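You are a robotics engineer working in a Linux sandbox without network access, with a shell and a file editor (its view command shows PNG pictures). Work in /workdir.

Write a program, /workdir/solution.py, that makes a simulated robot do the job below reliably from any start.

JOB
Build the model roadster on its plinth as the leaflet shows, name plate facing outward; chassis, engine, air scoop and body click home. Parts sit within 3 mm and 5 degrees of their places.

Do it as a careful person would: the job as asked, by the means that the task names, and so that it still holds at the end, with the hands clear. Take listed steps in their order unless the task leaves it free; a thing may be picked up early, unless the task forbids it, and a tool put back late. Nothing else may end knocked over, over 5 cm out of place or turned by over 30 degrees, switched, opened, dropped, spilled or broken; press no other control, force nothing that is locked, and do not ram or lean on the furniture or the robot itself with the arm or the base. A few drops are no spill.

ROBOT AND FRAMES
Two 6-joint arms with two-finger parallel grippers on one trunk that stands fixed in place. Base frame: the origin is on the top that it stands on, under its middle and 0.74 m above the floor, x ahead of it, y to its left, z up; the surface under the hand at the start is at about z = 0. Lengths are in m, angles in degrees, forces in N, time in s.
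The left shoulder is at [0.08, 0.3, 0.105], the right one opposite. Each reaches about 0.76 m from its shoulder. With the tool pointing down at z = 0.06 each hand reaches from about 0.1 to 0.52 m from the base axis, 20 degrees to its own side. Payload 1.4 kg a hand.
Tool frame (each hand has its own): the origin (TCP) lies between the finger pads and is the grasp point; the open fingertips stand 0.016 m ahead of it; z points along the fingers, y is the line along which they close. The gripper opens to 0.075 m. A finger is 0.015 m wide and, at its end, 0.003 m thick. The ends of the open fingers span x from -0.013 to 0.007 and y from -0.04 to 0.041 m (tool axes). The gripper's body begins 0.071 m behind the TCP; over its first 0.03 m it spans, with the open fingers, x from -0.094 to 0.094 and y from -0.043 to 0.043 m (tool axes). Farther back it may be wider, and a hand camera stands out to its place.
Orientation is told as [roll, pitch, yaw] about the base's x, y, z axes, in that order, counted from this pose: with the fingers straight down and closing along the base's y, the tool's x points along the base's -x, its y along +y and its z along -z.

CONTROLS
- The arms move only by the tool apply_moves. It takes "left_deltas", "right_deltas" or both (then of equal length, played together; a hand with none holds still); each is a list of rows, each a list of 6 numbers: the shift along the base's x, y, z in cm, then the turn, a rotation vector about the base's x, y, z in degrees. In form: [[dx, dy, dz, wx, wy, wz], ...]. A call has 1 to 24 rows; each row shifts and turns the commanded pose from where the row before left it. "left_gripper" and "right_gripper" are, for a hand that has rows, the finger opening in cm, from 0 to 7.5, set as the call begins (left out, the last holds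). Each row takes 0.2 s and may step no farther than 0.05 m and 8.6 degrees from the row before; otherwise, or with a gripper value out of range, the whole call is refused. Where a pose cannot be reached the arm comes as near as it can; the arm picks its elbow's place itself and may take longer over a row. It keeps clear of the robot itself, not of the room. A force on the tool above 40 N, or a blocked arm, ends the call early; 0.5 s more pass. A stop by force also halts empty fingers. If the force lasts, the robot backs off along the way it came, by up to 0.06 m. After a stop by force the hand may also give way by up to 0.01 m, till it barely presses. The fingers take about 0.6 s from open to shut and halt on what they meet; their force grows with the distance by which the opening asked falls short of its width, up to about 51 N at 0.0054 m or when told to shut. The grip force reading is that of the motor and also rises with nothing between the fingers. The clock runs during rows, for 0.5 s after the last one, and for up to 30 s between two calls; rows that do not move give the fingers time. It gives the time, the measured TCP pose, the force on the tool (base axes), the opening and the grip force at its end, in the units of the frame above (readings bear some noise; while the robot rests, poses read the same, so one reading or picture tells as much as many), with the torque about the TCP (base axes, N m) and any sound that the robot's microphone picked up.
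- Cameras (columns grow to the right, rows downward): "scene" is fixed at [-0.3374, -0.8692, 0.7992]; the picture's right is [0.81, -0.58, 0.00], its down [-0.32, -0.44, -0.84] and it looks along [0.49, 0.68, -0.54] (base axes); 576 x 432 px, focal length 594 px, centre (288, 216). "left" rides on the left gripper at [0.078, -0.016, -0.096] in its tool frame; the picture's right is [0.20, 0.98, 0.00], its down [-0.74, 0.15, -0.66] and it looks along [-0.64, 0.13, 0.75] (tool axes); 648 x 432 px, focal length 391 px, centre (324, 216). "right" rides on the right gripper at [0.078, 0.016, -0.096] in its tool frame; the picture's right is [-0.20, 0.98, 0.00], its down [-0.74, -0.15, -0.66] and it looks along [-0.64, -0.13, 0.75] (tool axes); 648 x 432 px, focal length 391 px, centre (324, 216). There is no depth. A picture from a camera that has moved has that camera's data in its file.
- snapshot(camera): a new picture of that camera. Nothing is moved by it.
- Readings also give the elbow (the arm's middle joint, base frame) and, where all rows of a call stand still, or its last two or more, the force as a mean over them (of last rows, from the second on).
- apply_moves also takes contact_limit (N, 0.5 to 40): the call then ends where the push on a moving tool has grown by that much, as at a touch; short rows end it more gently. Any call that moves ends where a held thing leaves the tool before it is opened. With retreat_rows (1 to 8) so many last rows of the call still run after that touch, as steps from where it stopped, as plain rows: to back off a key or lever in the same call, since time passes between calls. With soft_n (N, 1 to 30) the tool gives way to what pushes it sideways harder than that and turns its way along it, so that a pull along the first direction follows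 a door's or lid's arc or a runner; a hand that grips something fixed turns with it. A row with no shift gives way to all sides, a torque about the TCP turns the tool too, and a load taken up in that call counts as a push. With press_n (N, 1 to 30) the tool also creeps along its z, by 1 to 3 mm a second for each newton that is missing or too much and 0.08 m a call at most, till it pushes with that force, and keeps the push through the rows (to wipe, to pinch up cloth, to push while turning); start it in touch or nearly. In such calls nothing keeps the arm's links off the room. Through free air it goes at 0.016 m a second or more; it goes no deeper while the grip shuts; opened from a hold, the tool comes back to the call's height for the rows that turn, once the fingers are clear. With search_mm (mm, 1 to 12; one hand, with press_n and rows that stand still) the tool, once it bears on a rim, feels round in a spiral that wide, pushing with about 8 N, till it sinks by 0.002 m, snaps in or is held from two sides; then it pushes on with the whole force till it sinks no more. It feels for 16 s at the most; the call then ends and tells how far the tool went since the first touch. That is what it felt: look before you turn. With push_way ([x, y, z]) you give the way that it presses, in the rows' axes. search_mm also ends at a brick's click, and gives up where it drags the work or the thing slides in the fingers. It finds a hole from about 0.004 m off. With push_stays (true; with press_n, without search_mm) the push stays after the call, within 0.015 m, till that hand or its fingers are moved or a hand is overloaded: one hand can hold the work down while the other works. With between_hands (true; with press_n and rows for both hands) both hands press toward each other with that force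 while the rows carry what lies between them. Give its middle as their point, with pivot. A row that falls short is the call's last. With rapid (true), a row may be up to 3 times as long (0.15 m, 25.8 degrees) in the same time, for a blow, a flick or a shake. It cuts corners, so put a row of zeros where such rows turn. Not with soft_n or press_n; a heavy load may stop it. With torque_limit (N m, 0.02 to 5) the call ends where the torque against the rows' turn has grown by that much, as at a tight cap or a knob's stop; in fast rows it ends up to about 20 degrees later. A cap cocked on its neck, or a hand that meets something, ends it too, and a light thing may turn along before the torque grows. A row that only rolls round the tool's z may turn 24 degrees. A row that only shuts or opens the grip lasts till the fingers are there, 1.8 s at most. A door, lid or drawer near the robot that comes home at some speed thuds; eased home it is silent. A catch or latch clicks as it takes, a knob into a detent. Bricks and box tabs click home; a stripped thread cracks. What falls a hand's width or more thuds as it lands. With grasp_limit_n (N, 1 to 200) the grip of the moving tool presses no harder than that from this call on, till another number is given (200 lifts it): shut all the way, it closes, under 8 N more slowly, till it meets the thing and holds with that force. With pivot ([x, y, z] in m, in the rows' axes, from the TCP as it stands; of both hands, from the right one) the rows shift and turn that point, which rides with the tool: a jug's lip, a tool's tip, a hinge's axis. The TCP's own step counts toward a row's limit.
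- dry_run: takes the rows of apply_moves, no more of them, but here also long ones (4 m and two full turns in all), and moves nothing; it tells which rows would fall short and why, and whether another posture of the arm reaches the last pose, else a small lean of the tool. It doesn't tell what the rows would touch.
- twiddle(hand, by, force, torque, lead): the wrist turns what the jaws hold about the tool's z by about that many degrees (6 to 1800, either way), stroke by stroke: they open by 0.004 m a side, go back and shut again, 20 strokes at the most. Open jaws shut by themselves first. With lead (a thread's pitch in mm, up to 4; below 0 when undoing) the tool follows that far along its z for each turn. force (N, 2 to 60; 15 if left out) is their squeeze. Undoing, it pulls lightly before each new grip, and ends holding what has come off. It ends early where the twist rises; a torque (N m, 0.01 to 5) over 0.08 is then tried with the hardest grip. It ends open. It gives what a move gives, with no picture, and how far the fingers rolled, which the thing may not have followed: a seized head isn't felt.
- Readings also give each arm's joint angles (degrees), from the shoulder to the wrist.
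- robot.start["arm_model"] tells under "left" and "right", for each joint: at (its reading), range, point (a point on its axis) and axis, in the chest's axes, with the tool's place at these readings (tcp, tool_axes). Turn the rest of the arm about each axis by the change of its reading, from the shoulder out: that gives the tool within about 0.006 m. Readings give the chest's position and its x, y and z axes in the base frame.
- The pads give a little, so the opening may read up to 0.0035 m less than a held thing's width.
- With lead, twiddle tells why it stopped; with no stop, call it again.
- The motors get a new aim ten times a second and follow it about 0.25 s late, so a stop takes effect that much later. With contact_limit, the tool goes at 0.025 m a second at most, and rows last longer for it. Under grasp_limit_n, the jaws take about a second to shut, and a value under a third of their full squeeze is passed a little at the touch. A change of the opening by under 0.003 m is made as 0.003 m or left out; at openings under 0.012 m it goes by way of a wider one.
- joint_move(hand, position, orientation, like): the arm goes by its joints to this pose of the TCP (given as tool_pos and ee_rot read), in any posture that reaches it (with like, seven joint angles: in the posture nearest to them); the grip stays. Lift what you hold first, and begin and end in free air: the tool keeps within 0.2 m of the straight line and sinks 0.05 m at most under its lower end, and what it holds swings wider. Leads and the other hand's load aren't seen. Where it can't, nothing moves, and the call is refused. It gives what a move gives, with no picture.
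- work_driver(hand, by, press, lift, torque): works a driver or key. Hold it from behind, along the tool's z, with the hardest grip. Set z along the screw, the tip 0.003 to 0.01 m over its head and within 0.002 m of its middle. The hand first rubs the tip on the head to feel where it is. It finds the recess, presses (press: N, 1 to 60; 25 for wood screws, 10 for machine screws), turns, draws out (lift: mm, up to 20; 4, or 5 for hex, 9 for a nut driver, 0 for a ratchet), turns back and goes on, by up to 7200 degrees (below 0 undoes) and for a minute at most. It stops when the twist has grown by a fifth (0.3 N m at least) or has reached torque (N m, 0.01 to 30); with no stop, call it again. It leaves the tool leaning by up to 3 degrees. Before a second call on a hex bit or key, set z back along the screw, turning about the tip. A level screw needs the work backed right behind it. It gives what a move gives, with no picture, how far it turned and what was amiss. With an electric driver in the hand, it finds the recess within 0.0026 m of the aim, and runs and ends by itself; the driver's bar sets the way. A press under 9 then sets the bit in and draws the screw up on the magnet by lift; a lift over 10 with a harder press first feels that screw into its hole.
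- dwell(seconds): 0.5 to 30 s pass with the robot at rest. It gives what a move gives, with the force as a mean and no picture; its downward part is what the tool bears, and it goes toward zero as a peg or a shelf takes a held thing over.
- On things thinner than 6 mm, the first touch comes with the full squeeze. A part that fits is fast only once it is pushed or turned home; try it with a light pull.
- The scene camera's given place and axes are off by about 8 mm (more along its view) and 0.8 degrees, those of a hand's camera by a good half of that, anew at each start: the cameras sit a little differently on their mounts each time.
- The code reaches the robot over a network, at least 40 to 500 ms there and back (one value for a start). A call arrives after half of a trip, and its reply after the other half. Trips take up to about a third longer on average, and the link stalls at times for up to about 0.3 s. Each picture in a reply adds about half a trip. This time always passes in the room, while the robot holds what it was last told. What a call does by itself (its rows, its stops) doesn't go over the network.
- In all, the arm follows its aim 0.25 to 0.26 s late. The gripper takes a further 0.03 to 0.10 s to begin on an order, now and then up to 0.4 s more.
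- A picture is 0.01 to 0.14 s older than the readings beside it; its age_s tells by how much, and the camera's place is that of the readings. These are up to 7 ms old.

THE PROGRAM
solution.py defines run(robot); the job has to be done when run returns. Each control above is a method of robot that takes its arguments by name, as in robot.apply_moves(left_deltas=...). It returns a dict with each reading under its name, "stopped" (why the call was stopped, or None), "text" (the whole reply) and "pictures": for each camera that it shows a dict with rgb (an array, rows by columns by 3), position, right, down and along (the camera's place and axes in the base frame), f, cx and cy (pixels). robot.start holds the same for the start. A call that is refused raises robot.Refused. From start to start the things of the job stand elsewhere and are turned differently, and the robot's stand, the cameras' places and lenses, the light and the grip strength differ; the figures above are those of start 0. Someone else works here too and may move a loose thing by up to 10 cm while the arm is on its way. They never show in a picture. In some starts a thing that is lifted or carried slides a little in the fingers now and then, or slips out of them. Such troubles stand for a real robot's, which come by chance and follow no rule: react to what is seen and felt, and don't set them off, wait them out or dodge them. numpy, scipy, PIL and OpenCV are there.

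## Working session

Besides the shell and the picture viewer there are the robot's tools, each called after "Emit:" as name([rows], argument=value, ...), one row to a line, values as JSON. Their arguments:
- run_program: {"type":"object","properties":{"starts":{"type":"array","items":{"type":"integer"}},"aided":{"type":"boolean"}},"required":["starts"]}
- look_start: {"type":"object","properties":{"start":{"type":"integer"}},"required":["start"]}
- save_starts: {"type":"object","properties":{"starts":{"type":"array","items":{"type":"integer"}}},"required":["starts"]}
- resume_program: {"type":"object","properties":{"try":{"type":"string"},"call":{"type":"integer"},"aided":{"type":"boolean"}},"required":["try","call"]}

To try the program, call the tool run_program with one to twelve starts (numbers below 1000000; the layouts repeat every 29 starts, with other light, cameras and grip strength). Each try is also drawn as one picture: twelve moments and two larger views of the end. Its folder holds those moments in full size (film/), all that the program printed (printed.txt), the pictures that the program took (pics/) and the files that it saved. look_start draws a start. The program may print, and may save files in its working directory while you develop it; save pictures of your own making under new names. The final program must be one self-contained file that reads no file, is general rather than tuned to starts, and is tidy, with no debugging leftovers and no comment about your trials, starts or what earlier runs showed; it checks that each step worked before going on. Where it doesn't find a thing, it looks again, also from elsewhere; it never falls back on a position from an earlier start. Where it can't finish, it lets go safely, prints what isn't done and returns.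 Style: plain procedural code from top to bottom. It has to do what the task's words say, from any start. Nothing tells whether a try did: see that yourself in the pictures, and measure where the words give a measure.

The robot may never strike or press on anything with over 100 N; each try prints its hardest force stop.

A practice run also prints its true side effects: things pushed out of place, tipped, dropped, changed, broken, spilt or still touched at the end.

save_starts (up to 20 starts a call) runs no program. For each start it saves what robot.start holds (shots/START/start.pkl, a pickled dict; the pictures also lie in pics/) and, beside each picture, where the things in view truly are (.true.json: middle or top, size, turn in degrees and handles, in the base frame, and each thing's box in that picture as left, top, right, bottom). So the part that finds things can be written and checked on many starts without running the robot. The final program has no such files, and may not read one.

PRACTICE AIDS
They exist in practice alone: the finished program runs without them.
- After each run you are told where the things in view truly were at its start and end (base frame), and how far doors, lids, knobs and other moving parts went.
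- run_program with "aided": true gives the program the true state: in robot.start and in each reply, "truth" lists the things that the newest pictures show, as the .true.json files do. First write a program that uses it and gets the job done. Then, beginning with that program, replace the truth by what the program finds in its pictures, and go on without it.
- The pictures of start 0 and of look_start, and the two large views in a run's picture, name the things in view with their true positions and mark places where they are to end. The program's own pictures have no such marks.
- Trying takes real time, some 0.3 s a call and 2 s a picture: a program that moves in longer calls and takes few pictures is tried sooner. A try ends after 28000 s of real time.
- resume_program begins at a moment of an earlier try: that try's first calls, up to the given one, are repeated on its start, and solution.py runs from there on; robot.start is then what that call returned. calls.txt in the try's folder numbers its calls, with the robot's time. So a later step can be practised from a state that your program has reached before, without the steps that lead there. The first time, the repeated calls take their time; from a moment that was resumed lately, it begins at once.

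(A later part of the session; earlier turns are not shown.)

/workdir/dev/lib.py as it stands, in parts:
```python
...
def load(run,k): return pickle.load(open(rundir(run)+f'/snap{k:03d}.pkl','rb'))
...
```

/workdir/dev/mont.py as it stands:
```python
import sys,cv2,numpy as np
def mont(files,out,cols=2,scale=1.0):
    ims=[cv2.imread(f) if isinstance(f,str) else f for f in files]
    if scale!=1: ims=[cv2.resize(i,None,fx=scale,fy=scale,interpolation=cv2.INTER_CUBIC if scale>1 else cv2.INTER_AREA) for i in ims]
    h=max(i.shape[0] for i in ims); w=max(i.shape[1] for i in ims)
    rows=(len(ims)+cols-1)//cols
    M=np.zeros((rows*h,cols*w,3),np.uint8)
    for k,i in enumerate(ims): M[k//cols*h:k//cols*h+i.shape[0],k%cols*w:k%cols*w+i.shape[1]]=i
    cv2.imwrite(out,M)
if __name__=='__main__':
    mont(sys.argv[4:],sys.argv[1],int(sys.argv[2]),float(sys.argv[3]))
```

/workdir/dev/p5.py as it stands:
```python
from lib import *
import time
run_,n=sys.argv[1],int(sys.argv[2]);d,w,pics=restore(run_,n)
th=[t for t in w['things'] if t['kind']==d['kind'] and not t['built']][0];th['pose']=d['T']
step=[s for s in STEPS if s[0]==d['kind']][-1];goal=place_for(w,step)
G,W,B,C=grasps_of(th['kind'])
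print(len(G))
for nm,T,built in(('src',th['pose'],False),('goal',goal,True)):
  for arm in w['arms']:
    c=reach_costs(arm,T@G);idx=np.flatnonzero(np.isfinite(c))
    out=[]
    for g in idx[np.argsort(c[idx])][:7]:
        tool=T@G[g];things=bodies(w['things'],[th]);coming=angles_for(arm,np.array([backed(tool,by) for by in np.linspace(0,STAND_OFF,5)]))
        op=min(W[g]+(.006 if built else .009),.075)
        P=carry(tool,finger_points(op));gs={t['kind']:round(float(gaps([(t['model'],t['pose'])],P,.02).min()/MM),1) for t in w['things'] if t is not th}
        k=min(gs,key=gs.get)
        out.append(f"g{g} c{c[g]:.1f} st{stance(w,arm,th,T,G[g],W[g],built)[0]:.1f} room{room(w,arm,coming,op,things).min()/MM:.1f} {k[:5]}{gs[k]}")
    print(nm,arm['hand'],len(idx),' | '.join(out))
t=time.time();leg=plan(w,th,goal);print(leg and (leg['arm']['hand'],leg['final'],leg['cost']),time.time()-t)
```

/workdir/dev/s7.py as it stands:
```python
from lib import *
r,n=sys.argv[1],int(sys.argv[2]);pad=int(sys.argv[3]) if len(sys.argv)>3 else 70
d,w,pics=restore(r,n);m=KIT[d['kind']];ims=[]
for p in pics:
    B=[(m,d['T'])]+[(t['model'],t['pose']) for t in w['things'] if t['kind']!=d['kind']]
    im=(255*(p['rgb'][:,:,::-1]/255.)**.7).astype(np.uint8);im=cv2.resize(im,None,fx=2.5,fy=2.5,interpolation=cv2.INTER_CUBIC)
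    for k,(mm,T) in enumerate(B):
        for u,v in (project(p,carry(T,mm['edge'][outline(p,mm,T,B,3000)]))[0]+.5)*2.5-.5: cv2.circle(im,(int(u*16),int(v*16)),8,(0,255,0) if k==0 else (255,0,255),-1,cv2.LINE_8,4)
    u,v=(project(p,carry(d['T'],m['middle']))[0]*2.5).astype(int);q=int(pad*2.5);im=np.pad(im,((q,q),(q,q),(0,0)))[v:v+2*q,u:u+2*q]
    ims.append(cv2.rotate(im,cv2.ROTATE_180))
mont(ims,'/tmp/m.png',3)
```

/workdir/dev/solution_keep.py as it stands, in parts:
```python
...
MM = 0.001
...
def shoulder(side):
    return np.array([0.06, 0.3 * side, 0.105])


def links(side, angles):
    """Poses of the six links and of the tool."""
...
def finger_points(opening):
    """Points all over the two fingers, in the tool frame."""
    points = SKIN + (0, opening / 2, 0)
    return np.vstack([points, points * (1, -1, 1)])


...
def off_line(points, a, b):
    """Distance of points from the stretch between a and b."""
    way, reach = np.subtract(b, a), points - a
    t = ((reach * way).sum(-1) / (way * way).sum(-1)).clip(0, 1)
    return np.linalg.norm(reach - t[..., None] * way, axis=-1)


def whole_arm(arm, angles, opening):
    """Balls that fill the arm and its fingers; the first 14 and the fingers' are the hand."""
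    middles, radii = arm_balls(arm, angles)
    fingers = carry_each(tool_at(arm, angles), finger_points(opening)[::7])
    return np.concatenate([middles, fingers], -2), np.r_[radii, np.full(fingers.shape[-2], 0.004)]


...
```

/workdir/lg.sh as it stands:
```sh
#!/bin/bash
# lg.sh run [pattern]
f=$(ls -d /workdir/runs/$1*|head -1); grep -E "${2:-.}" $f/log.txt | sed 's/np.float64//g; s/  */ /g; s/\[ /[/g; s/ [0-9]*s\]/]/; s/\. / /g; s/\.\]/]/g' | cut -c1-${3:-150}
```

View /tmp/m.png

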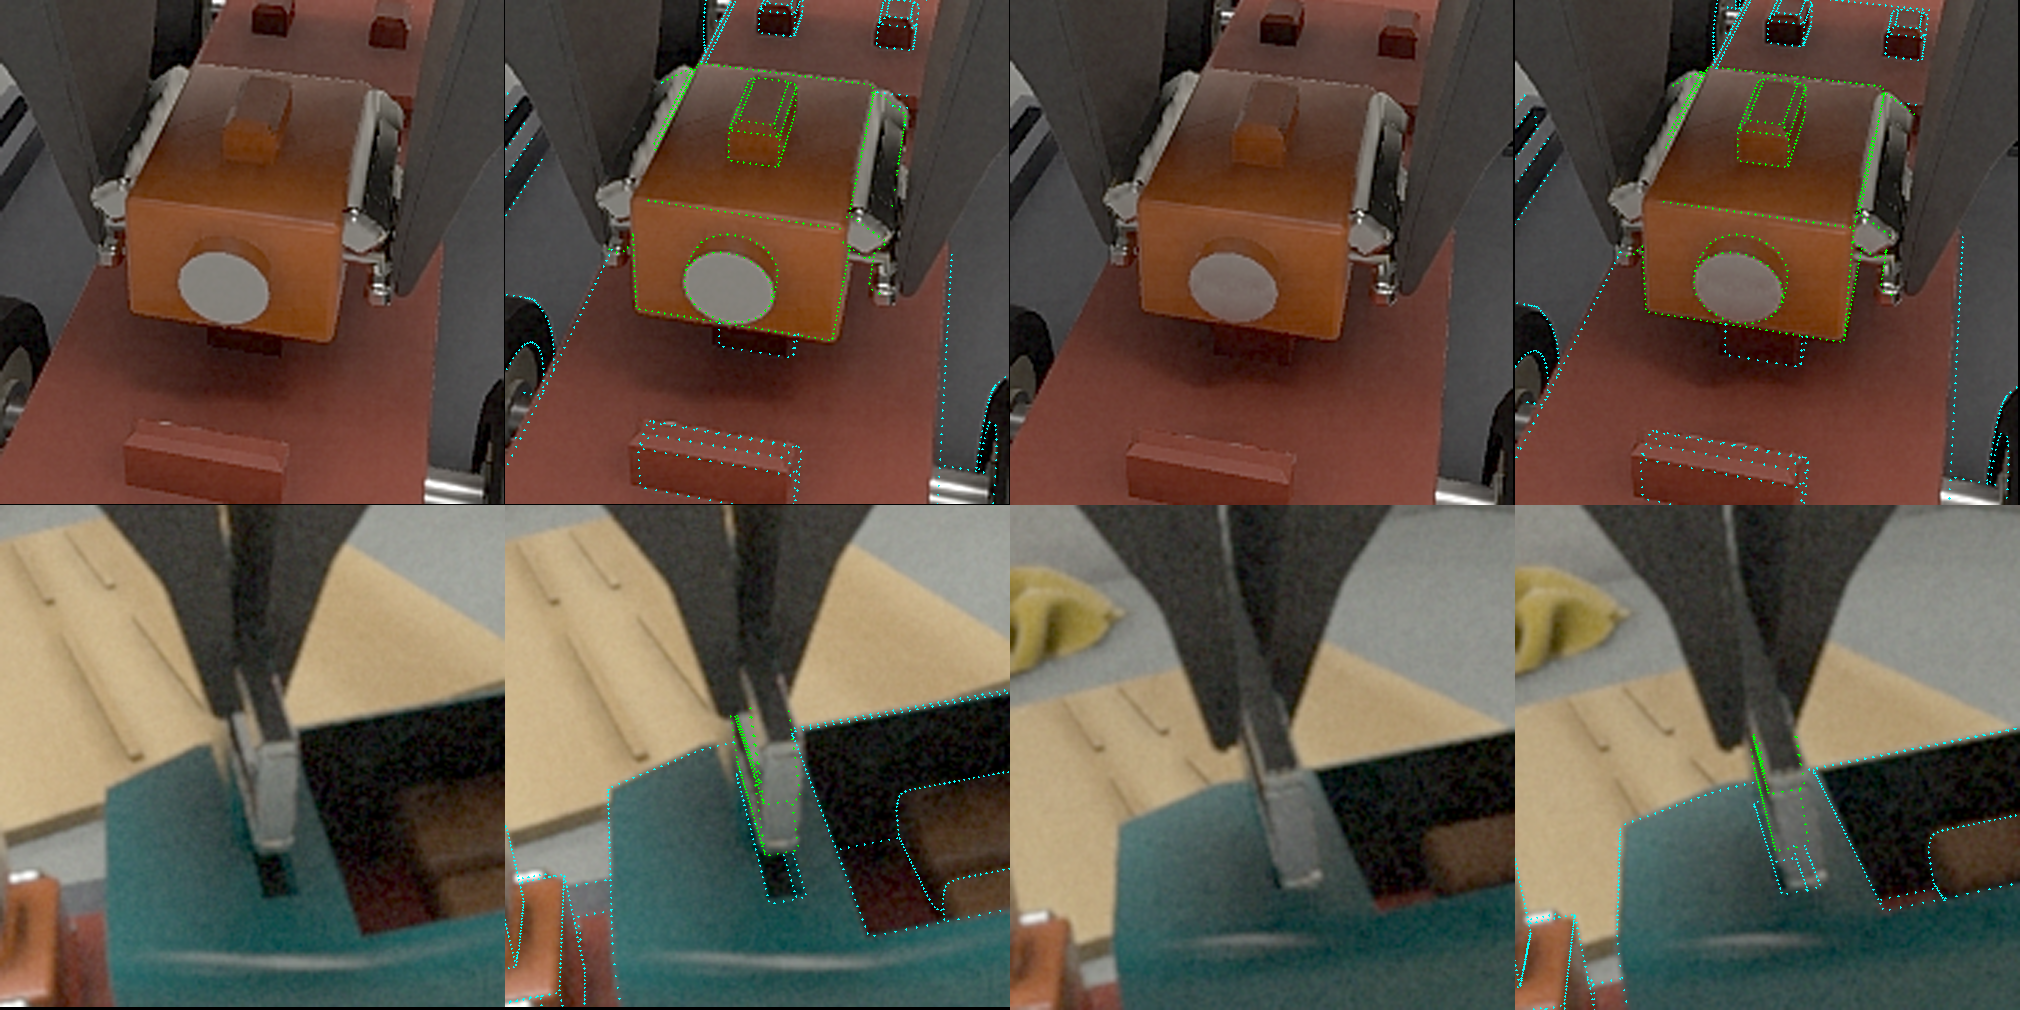

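```bash
cd /workdir; ./lg.sh 022_start18 "" 130 | grep -v "stops so" | sed -n '/^\[367/,/DONE engine/p' | cut -c1-70; grep -a "snap" runs/022_start18/log.txt | cut -c1-60; ./lg.sh 022_start18 "" 130 | grep -v "stops so" | sed -n '/PLAN chassis/,/DONE chassis/p' | cut -c1-70 | tail -12;  for s in 1 2 4 9 12 17; do ./lg.sh 022_start$s "" 130 | sed -n '/PLAN engine/,/DONE engine/p' | grep -E "down|snap" | grep -v "stops so" | awk '{printf "%s/%s:%s ",$3,$4,$7}'; echo; done; cat dev/h3.py
```

```text
[367] inspect engine #52 [483 409 17] yaw -161 up [0.27, -0.09, 0.96] 
[367] PLAN engine left final width 36 tilt 8 22 cost 1.8
[369] refit engine #53 0.67 [1.3 0.2 -0.2 0.2 -0 0.2]
[373] gripped 34.7 of 35.6 [-0.1 0.5 0.5 -0 0.2 -0.1]
[376] load #54 0.63 [-1.4 0.3 0.1 0.2 -0.3 -0.3]
[379] load #55 0.65 [-0 0 0 0.1 0.1 -0.1]
[379] refit plinth #56 0.67 [-0.2 -0.8 0.6 0.1 -0.2 0.1]
[381] load #57 0.66 [-0.1 -0 -0 0.2 -0.2 -0 ]
[381] refit plinth #58 0.67 [-0.1 0.1 -0.4 -0.1 0.1 0 ]
[383] hover [0.5 0.3 10.1 0.1 -0.2 -0 ]
[384] down 0 0 [-0.2 0.4 5.6 -0 -0.1 -0 ] 34.7
[385] down 3 0 [-0.3 0.3 5.8 0 0 -0.1] 34.7
[386] down 3 5 [-0.6 -0.5 6.1 0.2 0.2 0.3] 34.7
[387] down 2 7 [0.7 0.6 3.2 0.7 -0 0.4] 34.7
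[388] down 7 0 [0.6 0.6 -0 0.3 -0.2 0.1] 34.7
[389] down 12 0 [-0.1 0.6 -1.1 0.2 0.1 0 ] 34.7
[390] !! ['heard: snap'] None
[390] down 17 0 [-0.5 0.5 -3.2 0.1 0.2 0 ] 34.7
[391] down 1 0 [1.2 0.5 -0.6 -0 -0.2 0.1] 34.7
[395] DONE engine
[144 21s]    !! ['heard: snap'] None
[390 47s]    !! ['heard: snap'] None
[134] refit plinth #23 0.83 [0.3 -1.3 -0.7 0.3 -0 0.4]
[136] load #24 0.78 [0 0 -0 -0 0 -0]
[136] refit plinth #25 0.81 [-0.5 -0.1 -0.2 0.4 0.2 -0.1]
[139] hover [-0.1 0.1 12.7 0.1 0.1 -0 ]
[140] down 0 0 [1.1 -0.6 7.2 -0.1 -0.2 -0 ] 49.3
[141] down 3 0 [0.7 0.6 2.7 0.5 0.2 -0 ] 49.3
[142] down 7 0 [1.3 0.6 -0 0.4 -0.1 -0 ] 49.3
[143] down 12 0 [1.2 0.7 -1.8 0.3 -0.2 -0.1] 49.3
[144] !! ['heard: snap'] None
[144] down 17 0 [1.1 0.8 -3.2 0.4 -0.1 -0.2] 49.3
[145] down 1 0 [1 0.1 -0.7 0 -0.3 -0.2] 49.3
[149] DONE chassis
0/0:4.1 3/0:4 7/0:3.4 ['heard:/snap']: 12/0:-2.3 1/0:-1.8 
0/0:3.9 3/0:2.9 7/0:-1 12/0:-2 ['heard:/snap']: 17/0:-3.8 1/0:-2 
0/0:5.3 3/0:5.1 3/5:3.3 7/0:-0 12/0:-0.5 ['heard:/snap']: 17/0:-1.7 1/0:-0.7 
0/0:1.2 3/0:1 7/0:0.3 12/0:-0.3 17/0:-1.1 ['heard:/snap']: 22/0:-2.6 1/0:-0.2 
0/0:4.9 3/0:4.9 3/5:6.1 2/7:1.2 7/0:-0.1 12/0:-0.7 17/0:-1.6 ['heard:/snap']: 22/0:-3 1/0:-0.9 
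0/0:1.4 3/0:1.4 7/0:1 12/0:0.6 17/0:0.2 ['heard:/snap']: 22/0:-0.7 1/0:0.2 
import re,glob,sys,numpy as np
R={}
for d in sorted(sum([glob.glob(f'/workdir/runs/{r}*') for r in sys.argv[1:]],[])):
    H=[];I=None
    for l in open(d+'/log.txt'):
        if 'PLAN' in l: H=[];I=None
        m=re.search(r'down (\d+) (\d+) \[(.*?)\]',l)
        if m:
            z=float(m.group(3).split()[2]);f,s=int(m.group(1)),int(m.group(2))
            if f==3 and s==0: H.append(z)
            if f in(2,3): I=z
            if f==1: F=z
        m=re.search(r'DONE (.*)',l)
        if m: R.setdefault(m.group(1),[]).append((H[0],I,F))
for k,v in R.items():
    print(k.ljust(12),'hung/in',[(h,i) for h,i,f in v if h-i>2.5],'direct',[h for h,i,f in v if h-i<=2.5],'final',np.round(np.mean([f for h,i,f in v]),1))
```

```bash
cd /workdir; sed -n 193,198p runs/022_start18/calls.txt; cat > solution.py <<'E'
import cv2,numpy as np
def run(robot):
    print(robot.start['text'])
    cv2.imwrite('a.png',robot.snapshot(camera='left')['pictures']['left']['rgb'][:,:,::-1])
    for k in range(8):
        r=robot.apply_moves(left_deltas=[[0,0,-.3,0,0,0],[0]*6,[0]*6]);print(r['left_tool_pos'],r['left_ee_rot'],r['left_wrist_force'],r['left_moment'],r['left_opening'],'snap' in r['text'],r['stopped'])
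        if r['stopped'] or 'snap' in r['text']: break
    cv2.imwrite('b.png',robot.snapshot(camera='left')['pictures']['left']['rgb'][:,:,::-1])
E
```

```text
193 327.5 s apply_moves
194 328.7 s apply_moves
195 329.9 s apply_moves
196 331.1 s apply_moves
197 332.3 s apply_moves
198 333.6 s apply_moves
```

Emit:
resume_program(try="022_start18", call=195)

```text
start 18: the program ran to its end; ended at 340 s after 10 calls; force stops 0; side effects: chassis is still touched; engine is still touched; picture: runs/024_start18/film.png
truly, at the start (base frame, m): model plinth middle [0.364, 0.084, 0.019], turned -164.0 degrees; thin-tyred axle middle [0.386, 0.404, 0.022], turned 0.0 degrees; fat-tyred axle middle [0.384, 0.28, 0.025], turned 0.0 degrees; model radiator middle [0.511, 0.263, 0.006], turned 12.0 degrees; bucket seat middle [0.473, -0.234, 0.022], turned 18.0 degrees; spare wheel middle [0.377, -0.276, 0.015], turned -78.0 degrees; model windscreen middle [0.424, -0.143, 0.02], turned -168.0 degrees; name plate middle [0.445, -0.246, 0.019], turned -78.0 degrees; model chassis middle [0.31, 0.336, 0.019], turned -90.0 degrees; model engine middle [0.495, 0.405, 0.016], turned -162.0 degrees; air scoop middle [0.262, 0.378, 0.008], turned 86.0 degrees; roadster body middle [0.291, -0.236, 0.023], turned -83.0 degrees; chassis parts board middle [0.38, 0.34, 0.005], turned -90.0 degrees; coach parts board middle [0.359, -0.213, 0.008], turned -78.0 degrees; flannel middle [0.326, 0.6, 0.016], its own corners [[0.442, 0.65, 0.001], [0.378, 0.567, 0.001], [0.248, 0.531, 0.001], [0.252, 0.681, 0.001]], 33% lying open; roadster leaflet middle [0.616, 0.039, 0.133], turned -89.0 degrees
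truly, at the end (base frame, m): model plinth middle [0.364, 0.084, 0.019], turned -164.0 degrees; thin-tyred axle middle [0.303, 0.057, 0.03], turned 16.0 degrees; fat-tyred axle middle [0.423, 0.092, 0.033], turned -164.0 degrees; bucket seat middle [0.395, -0.098, 0.022], turned 26.0 degrees; bucket seat middle [0.473, -0.234, 0.022], turned 18.0 degrees; model windscreen middle [0.424, -0.143, 0.02], turned -168.0 degrees; name plate middle [0.445, -0.246, 0.019], turned -78.0 degrees; model chassis middle [0.362, 0.075, 0.041], turned -164.0 degrees; model engine middle [0.317, 0.063, 0.054], turned -164.0 degrees; air scoop middle [0.262, 0.378, 0.008], turned 86.0 degrees; roadster body middle [0.291, -0.236, 0.023], turned -83.0 degrees; orange t-shirt middle [0.115, -0.666, 0.026], its own corners (two of the hem, then the upper outer ends) [[0.026, -0.619, 0.002], [0.143, -0.737, 0.002], [0.162, -0.715, 0.016], [0.093, -0.592, 0.001]], the middle of its top edge [0.223, -0.73, 0.008], 20% lying open; coach parts board middle [0.359, -0.213, 0.008], turned -78.0 degrees; chassis parts board middle [0.379, 0.34, 0.005], turned -90.0 degrees; roadster leaflet middle [0.616, 0.039, 0.133], turned -89.0 degrees
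clock: 329.9
left_tool_pos: [0.312, 0.0519, 0.0607]
left_ee_rot: [-1.2, -14.8, 17.8]
left_wrist_force: [0.3, 0.2, 16.5]
left_moment: [-0.11, -0.03, -0.06]
left_opening: 0.0347
left_grasp_force: 59.0
left_joint angles: [44.3, 16.1, 0.0, 99.7, 56.0, 102.5, 61.0]
left_elbow: [0.1271, 0.2351, 0.3589]
right_tool_pos: [0.231, -0.4715, 0.1562]
right_ee_rot: [0.1, -20.1, -44.7]
right_wrist_force: [-0.3, 0.4, 0.1]
right_moment: [0.0, -0.01, -0.02]
right_opening: 0.075
right_grasp_force: 0.1
right_joint angles: [-45.2, -15.0, 0.0, 110.4, 64.6, 89.7, -0.6]
right_elbow: [0.0259, -0.2661, 0.3601]
left joints allow a turn about the tool's z of: [190.0, -50.0]
chest position: [-0.0001, -0.0, 0.1048]
chest axes: [[1.0, 0.0, 0.0002], [0.0, 1.0, 0.0], [-0.0002, 0.0, 1.0]]
[0.312, 0.052, 0.0605] [-1.5, -14.9, 17.9] [0.7, -0.9, 19.2] [-0.08, 0.01, -0.07] 0.0347 False None
[0.3119, 0.0519, 0.0603] [-1.5, -14.9, 17.9] [0.4, 0.8, 20.1] [-0.09, -0.02, -0.06] 0.0347 False None
[0.3117, 0.0518, 0.0602] [-1.5, -14.9, 17.8] [1.0, 1.1, 20.7] [-0.02, 0.01, -0.01] 0.0347 False None
[0.3117, 0.0523, 0.0595] [-1.5, -15.0, 17.8] [0.1, 0.7, 23.7] [-0.04, 0.0, -0.07] 0.0347 False None
[0.3104, 0.0532, 0.0581] [-1.4, -14.9, 17.8] [0.1, 0.0, 24.9] [0.03, 0.01, 0.0] 0.0347 False None
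[0.3103, 0.0532, 0.0579] [-1.5, -14.9, 17.8] [-1.0, 1.3, 26.2] [-0.03, 0.01, -0.02] 0.0347 False None
[0.3105, 0.0529, 0.0575] [-1.6, -15.0, 17.7] [-1.0, 1.9, 26.6] [-0.06, 0.05, 0.0] 0.0347 False None
[0.3103, 0.0532, 0.055] [-1.4, -14.9, 17.6] [-0.9, 2.1, 27.6] [-0.04, 0.02, -0.01] 0.0347 False None
```

```bash
cd /workdir/runs/024_start18; python -c "
import cv2,numpy as np
ims=[cv2.resize(cv2.rotate((255*(cv2.imread(f)/255.)**.6).astype('uint8'),cv2.ROTATE_180)[150:380,200:480],None,fx=3.2,fy=3.2,interpolation=cv2.INTER_CUBIC) for f in ('a.png','b.png')]
cv2.imwrite('/tmp/m.png',np.hstack(ims))"; cp ../../dev/solution_keep.py ../../solution.py
```

```text
(no output)
```

View /tmp/m.png

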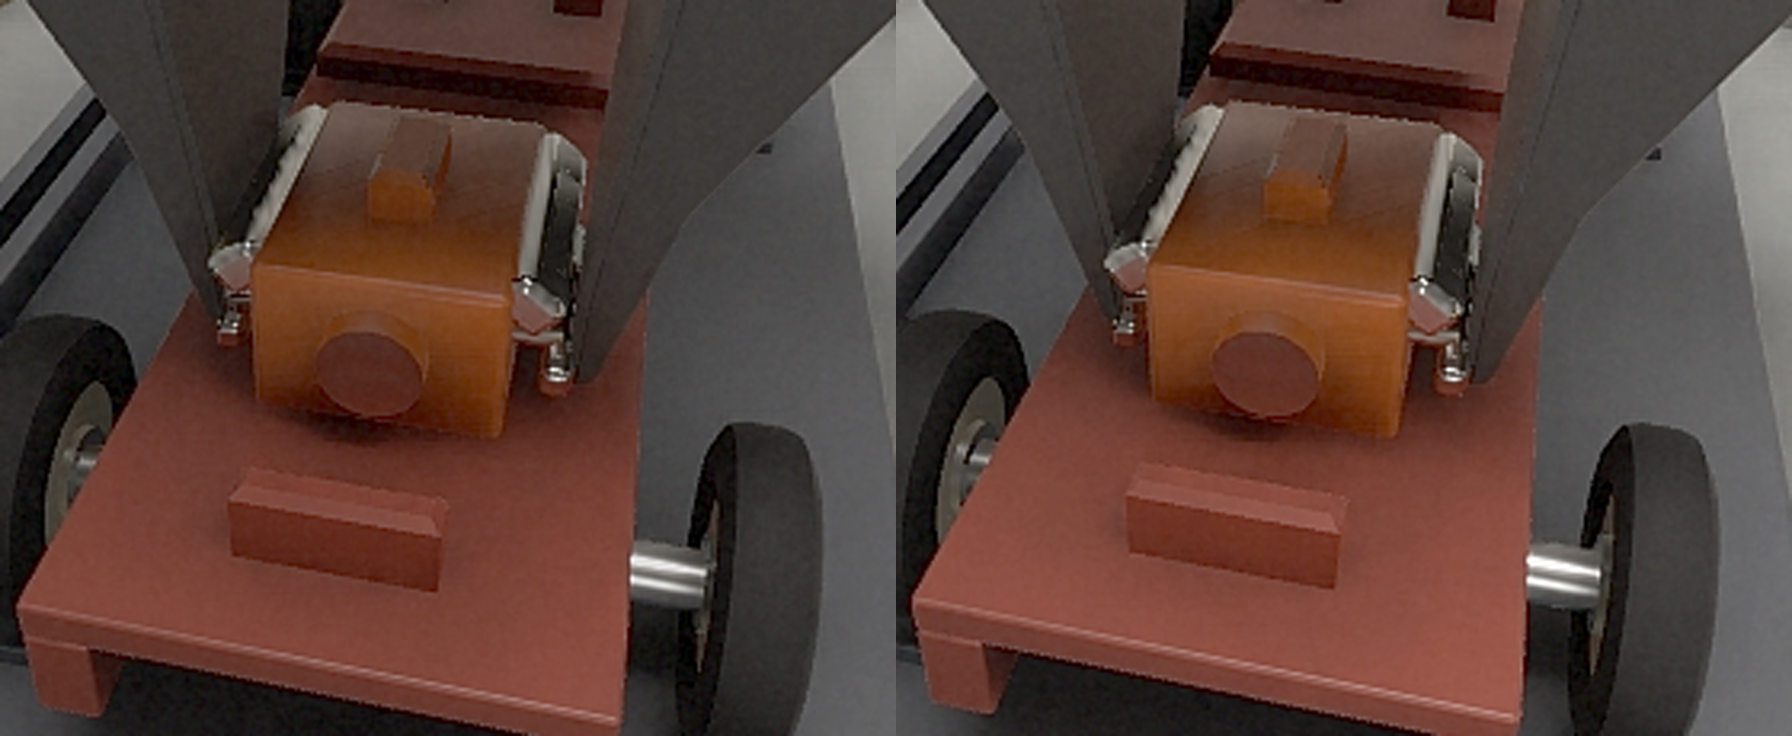

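```bash
cd /workdir; ./lg.sh 022_start9 "inspect wind" 170; cd dev; n=$(grep -o "inspect windscreen #[0-9]*" ../runs/022_start9/log.txt | sed -n 3p | cut -d# -f2); python p5.py 022_start9 $n; python s7.py 022_start9 $n 80; sed -n '/^FINGER =/,/^def resting/p' ../src/20_parts.py; cd ..; for s in 1 2 4 12; do ./lg.sh 022_start$s "" 130 | sed -n '/PLAN windscreen/,$p' | grep -E "load|PLAN" | cut -c1-60; done
```

```text
[490] inspect windscreen #107 [465 -254 22] yaw 178 up [-0.1, 0.01, 1.0] [(1.4, 0), (1.08, 2), (0.93, 6), (0.88, 179)] 2.0
[673] inspect windscreen #133 [478 -253 8] yaw 134 up [1.0, -0.0, -0.05] [(0.34, 0), (0.28, 179), (-0.09, 73), (-0.27, 100)] 3.6
[677] inspect windscreen #134 [478 -252 8] yaw 129 up [1.0, -0.0, -0.03] [(0.51, 0), (0.45, 179), (0.05, 152), (0.04, 16)] 5.9
[717] inspect windscreen #135 [478 -253 8] yaw -166 up [1.0, 0.07, -0.04] [(0.38, 0), (0.32, 179), (0.22, 176), (0.05, 141)] 3.6
[721] inspect windscreen #136 [480 -249 8] yaw 171 up [1.0, 0.02, -0.02] [(0.44, 0), (0.39, 179), (0.37, 4), (0.23, 172)] 5.9
[761] inspect windscreen #137 [478 -254 8] yaw -167 up [1.0, 0.07, -0.04] [(0.34, 0), (0.32, 178), (0.06, 42), (-0.14, 101)] 3.6
[765] inspect windscreen #138 [477 -253 7] yaw -156 up [1.0, 0.06, -0.02] [(0.49, 0), (0.45, 179), (0.18, 10), (0.02, 142)] 5.9
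[805] inspect windscreen #139 [478 -254 8] yaw -168 up [1.0, 0.07, -0.04] [(0.31, 0), (0.28, 179), (0.11, 158), (0.08, 177)] 3.6
[809] inspect windscreen #140 [477 -252 8] yaw 166 up [1.0, 0.01, -0.01] [(0.45, 0), (0.44, 179), (0.03, 17), (0.02, 22)] 5.9
[853] inspect windscreen #141 [391 -12 82] yaw -65 up [1.0, -0.03, 0.06] [(1.14, 0), (0.98, 179), (0.89, 162), (0.58, 103)] 0.4
[897] inspect windscreen #142 [476 -256 8] yaw 122 up [1.0, -0.02, -0.07] [(0.47, 0), (0.33, 179), (0.22, 176), (0.15, 79)] 3.4
[937] inspect windscreen #143 [472 -260 8] yaw -162 up [1.0, 0.01, -0.01] [(0.23, 0), (0.2, 178), (0.17, 177), (0.16, 178)] 3.5
288
src left 0 
src right 21 g133 c0.1 stinf room-3.0 coach-3.0 | g229 c0.1 stinf room0.3 coach0.3 | g228 c0.1 stinf room0.5 coach0.5 | g132 c0.1 stinf room-3.0 coach-3.0 | g227 c0.3 stinf room-0.2 coach-0.2 | g131 c0.3 stinf room-3.0 coach-3.0 | g130 c0.6 stinf room-2.8 coach-2.8
goal left 33 g85 c0.2 st1.7 room5.4 body5.4 | g169 c0.2 stinf room8.3 body8.3 | g265 c0.2 stinf room16.9 body16.9 | g86 c0.5 st0.1 room4.8 body4.8 | g170 c0.5 st0.0 room7.7 body7.7 | g266 c0.5 st0.0 room16.3 body16.3 | g87 c1.0 st0.0 room4.4 body4.4
goal right 41 g35 c0.2 st1.3 room5.4 body5.4 | g169 c0.2 stinf room8.3 body8.3 | g265 c0.3 stinf room16.9 body16.9 | g34 c0.5 st0.0 room4.8 body4.8 | g266 c0.5 st0.6 room16.3 body16.3 | g170 c0.5 st0.2 room7.7 body7.7 | g33 c1.0 st0.0 room4.4 body4.4
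None 1.3014442920684814
FINGER = ((16, 5.3, -3.8, 2.8, 2.9), (14, 6.3, -6, 3.4, 2.1), (6, 7, -14.6, 4.5, 2.7), (-6, 6.8, -25, 6.7, 4.7),
          (-14, 7.2, -32, 8.5, 6.8), (-24, 7.1, -42, 13, 10.2), (-34, 7.1, -53.7, 17.1, 13.7),
          (-44, 7.3, -72.7, 21.2, 16.6), (-52, 6.5, -93, 25.1, 18.9), (-70, 6.5, -93, 25.1, 18.9))


def finger_shape(s):
    rings = [np.array([(near, 0.035 * (16 - z), z), (far, 0.035 * (16 - z), z), (near, a, z), (far, b, z)]) * (1, s, 1)
             for z, near, far, a, b in FINGER]
    return [(np.vstack(pair), "black", "smooth") for pair in zip(rings, rings[1:])]


def resting_ways(model):
[570] PLAN windscreen left final width 4 tilt 10 7 cost 0.5
[584] load #129 0.71 [-3.1 0.3 -0 0.2 0.7 0.2]
[587] load #130 0.78 [0 0 0 0.3 0.2 0.1]
[589] load #132 0.78 [-0 0.1 0 -0 -0.3 -0.2]
[613] PLAN name plate right final width 4 tilt 7 7 cost 0.9
[626] load #138 0.63 [-0.2 0.2 0 -0.4 -0.8 -0.2]
[630] load #139 0.8 [0.3 0.1 -0 -0.2 0.7 -0.2]
[632] load #141 0.79 [-0.2 0 0 -0.1 -0.3 -0.2]
[668] PLAN windscreen left final width 4 tilt 15 15 cost 1.1
[683] load #135 0.54 [-2.8 0.1 -0 0.2 1.1 -0 ]
[685] load #136 0.64 [1 -0 0 -0.1 -0.2 -0.2]
[687] load #138 0.67 [0.1 -0.1 -0 0.3 -0.1 0.1]
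[710] PLAN name plate right final width 4 tilt 7 7 cost 0.8
[720] load #144 0.76 [-1.4 -0.2 -0 -0 -0.6 -0.2]
[723] load #145 0.84 [0.2 0.1 -0 -0.2 0.3 -0.1]
[725] load #147 0.85 [-0 -0.1 -0 0.1 -0.1 0.1]
[568] PLAN windscreen right final width 4 tilt 14 15 cost 1.
[579] load #120 0.64 [-5.6 -0.4 -0 0.2 -0.5 -0.1]
[582] load #121 0.75 [0.2 0 -0 -0.4 -1.3 -0.1]
[584] load #123 0.77 [0 -0.1 -0 -0 -0 0.1]
[605] PLAN name plate right final width 4 tilt 14 14 cost 2.
[620] load #129 0.73 [-0.2 -0.2 -0 -0.2 0.4 -0.2]
[625] load #130 0.79 [0.3 0.1 -0 -0.4 0.4 0.1]
[628] load #132 0.79 [-0.2 -0.1 0 0 -0.5 -0.1]
[526] PLAN windscreen right final width 4 tilt 6 8 cost 0.8
[538] load #114 0.57 [-2.3 -0.3 -0 0.8 6.7 0.7]
[541] load #115 0.59 [-2.1 -0.1 0 0 -2 0.4]
[544] load #117 0.62 [-1.7 -0.1 0 0 -1.1 -0.2]
[566] PLAN name plate right final width 4 tilt 15 14 cost 1.
[577] load #123 0.63 [-0.6 -0.2 -0 -0.5 0.9 -0.3]
[580] load #124 0.67 [0.1 0.1 -0 -0.3 0.1 -0.1]
[582] load #126 0.7 [-0.1 -0.1 -0 0.2 -0.3 0.1]
```

View /tmp/m.png

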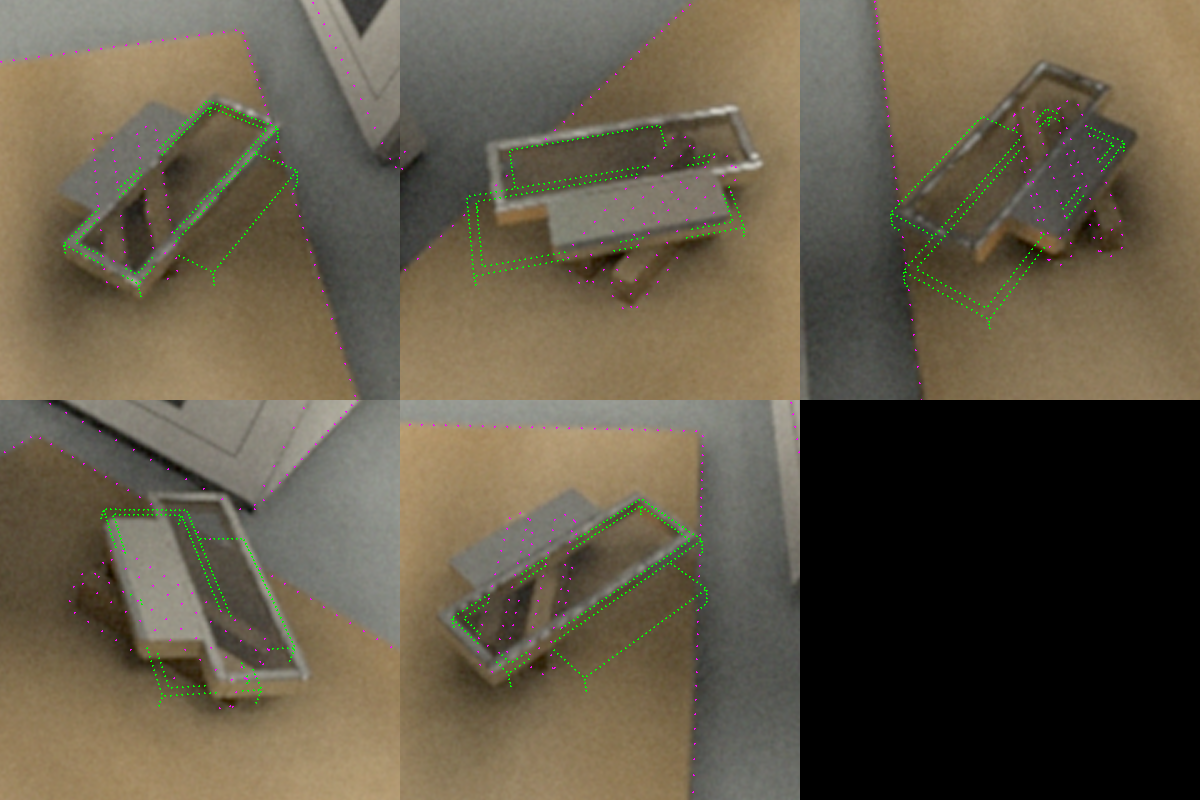

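```bash
cd /workdir/dev; cat ed.py; cat > b4.py <<'E'
exec(open('/workdir/dev/lib.py').read())
import pickle
Q,Y=pickle.load(open('/workdir/dev/body.pkl','rb'))
arm=dict(side=1,errors=np.zeros(24))
F=links(1,Q);foot=shoulder(1)
mid,rad=whole_arm(arm,Q,.075)
idx=np.r_[0:14,len(rad)-len(finger_points(0)[::7]):len(rad)]
hand,hr=mid[:,idx],rad[idx]
for r1,r2,r3,r4,r5,L in[(68,55,40,70,0,.075),(72,58,48,75,50,.075),(72,58,48,75,60,.075),(72,58,48,75,60,.1),(72,58,48,75,70,.1),(75,60,50,75,50,.12)]:
  C=np.array([(off_line(hand, foot * (1, 1, 0), foot) - hr).min(1)-r1*MM,
   (off_line(hand, F[:, None, 1, :3, 3], F[:, None, 2, :3, 3]) - hr).min(1)-r2*MM,
   (off_line(mid, (0, 0, 0), (0, 0, 0.8)) - rad).min(1)-r3*MM, (off_line(hand, (0, 0, 0), (0, 0, 0.03)) - hr).min(1)-r4*MM,
   (off_line(np.abs(hand), (.06, .3-L, 0), (.06, .3+L, 0)) - hr).min(1)-r5*MM]).T*1000
  g=C.min(1);B=[-100,-20,-10,0,10,20,30,40,50,60,500]
  print(r1,r2,r3,r4,r5,L,np.histogram(g[Y==0],B)[0],np.histogram(g[Y==1],B)[0])
E
python b4.py
```

```text
def sub(path, old, new):
    path='/workdir/'+path; s=open(path).read(); assert s.count(old)==1,(path,old,s.count(old)); open(path,'w').write(s.replace(old,new))
def subfn(path,name,new):
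    import re
    path='/workdir/'+path; s=open(path).read(); i=s.index('def '+name+'('); m=re.search(r'\n\n\n(?=\S)|\n\n(?=[A-Z])|\Z',s[i:])
    j=i+m.start(); open(path,'w').write(s[:i]+new.strip('\n')+(s[j:] if s[j:] else '\n'))
68 55 40 70 0 0.075 [   55    94   182   264   334   428   559   659   857 12556] [69 55 25 11 12  3  2  1  1  0]
72 58 48 75 50 0.075 [   86   140   208   318   367   473   586   741   936 12133] [91 51 23  9  4  1  0  0  0  0]
72 58 48 75 60 0.075 [   90   149   214   332   370   479   591   741   933 12089] [95 58 21  4  1  0  0  0  0  0]
72 58 48 75 60 0.1 [  111   158   229   344   376   492   592   747   920 12019] [103  57  18   1   0   0   0   0   0   0]
72 58 48 75 70 0.1 [  139   174   257   348   387   499   604   741   908 11931] [117  53   9   0   0   0   0   0   0   0]
75 60 50 75 50 0.12 [  132   168   246   355   382   509   624   762   943 11867] [113  44  18   4   0   0   0   0   0   0]
```

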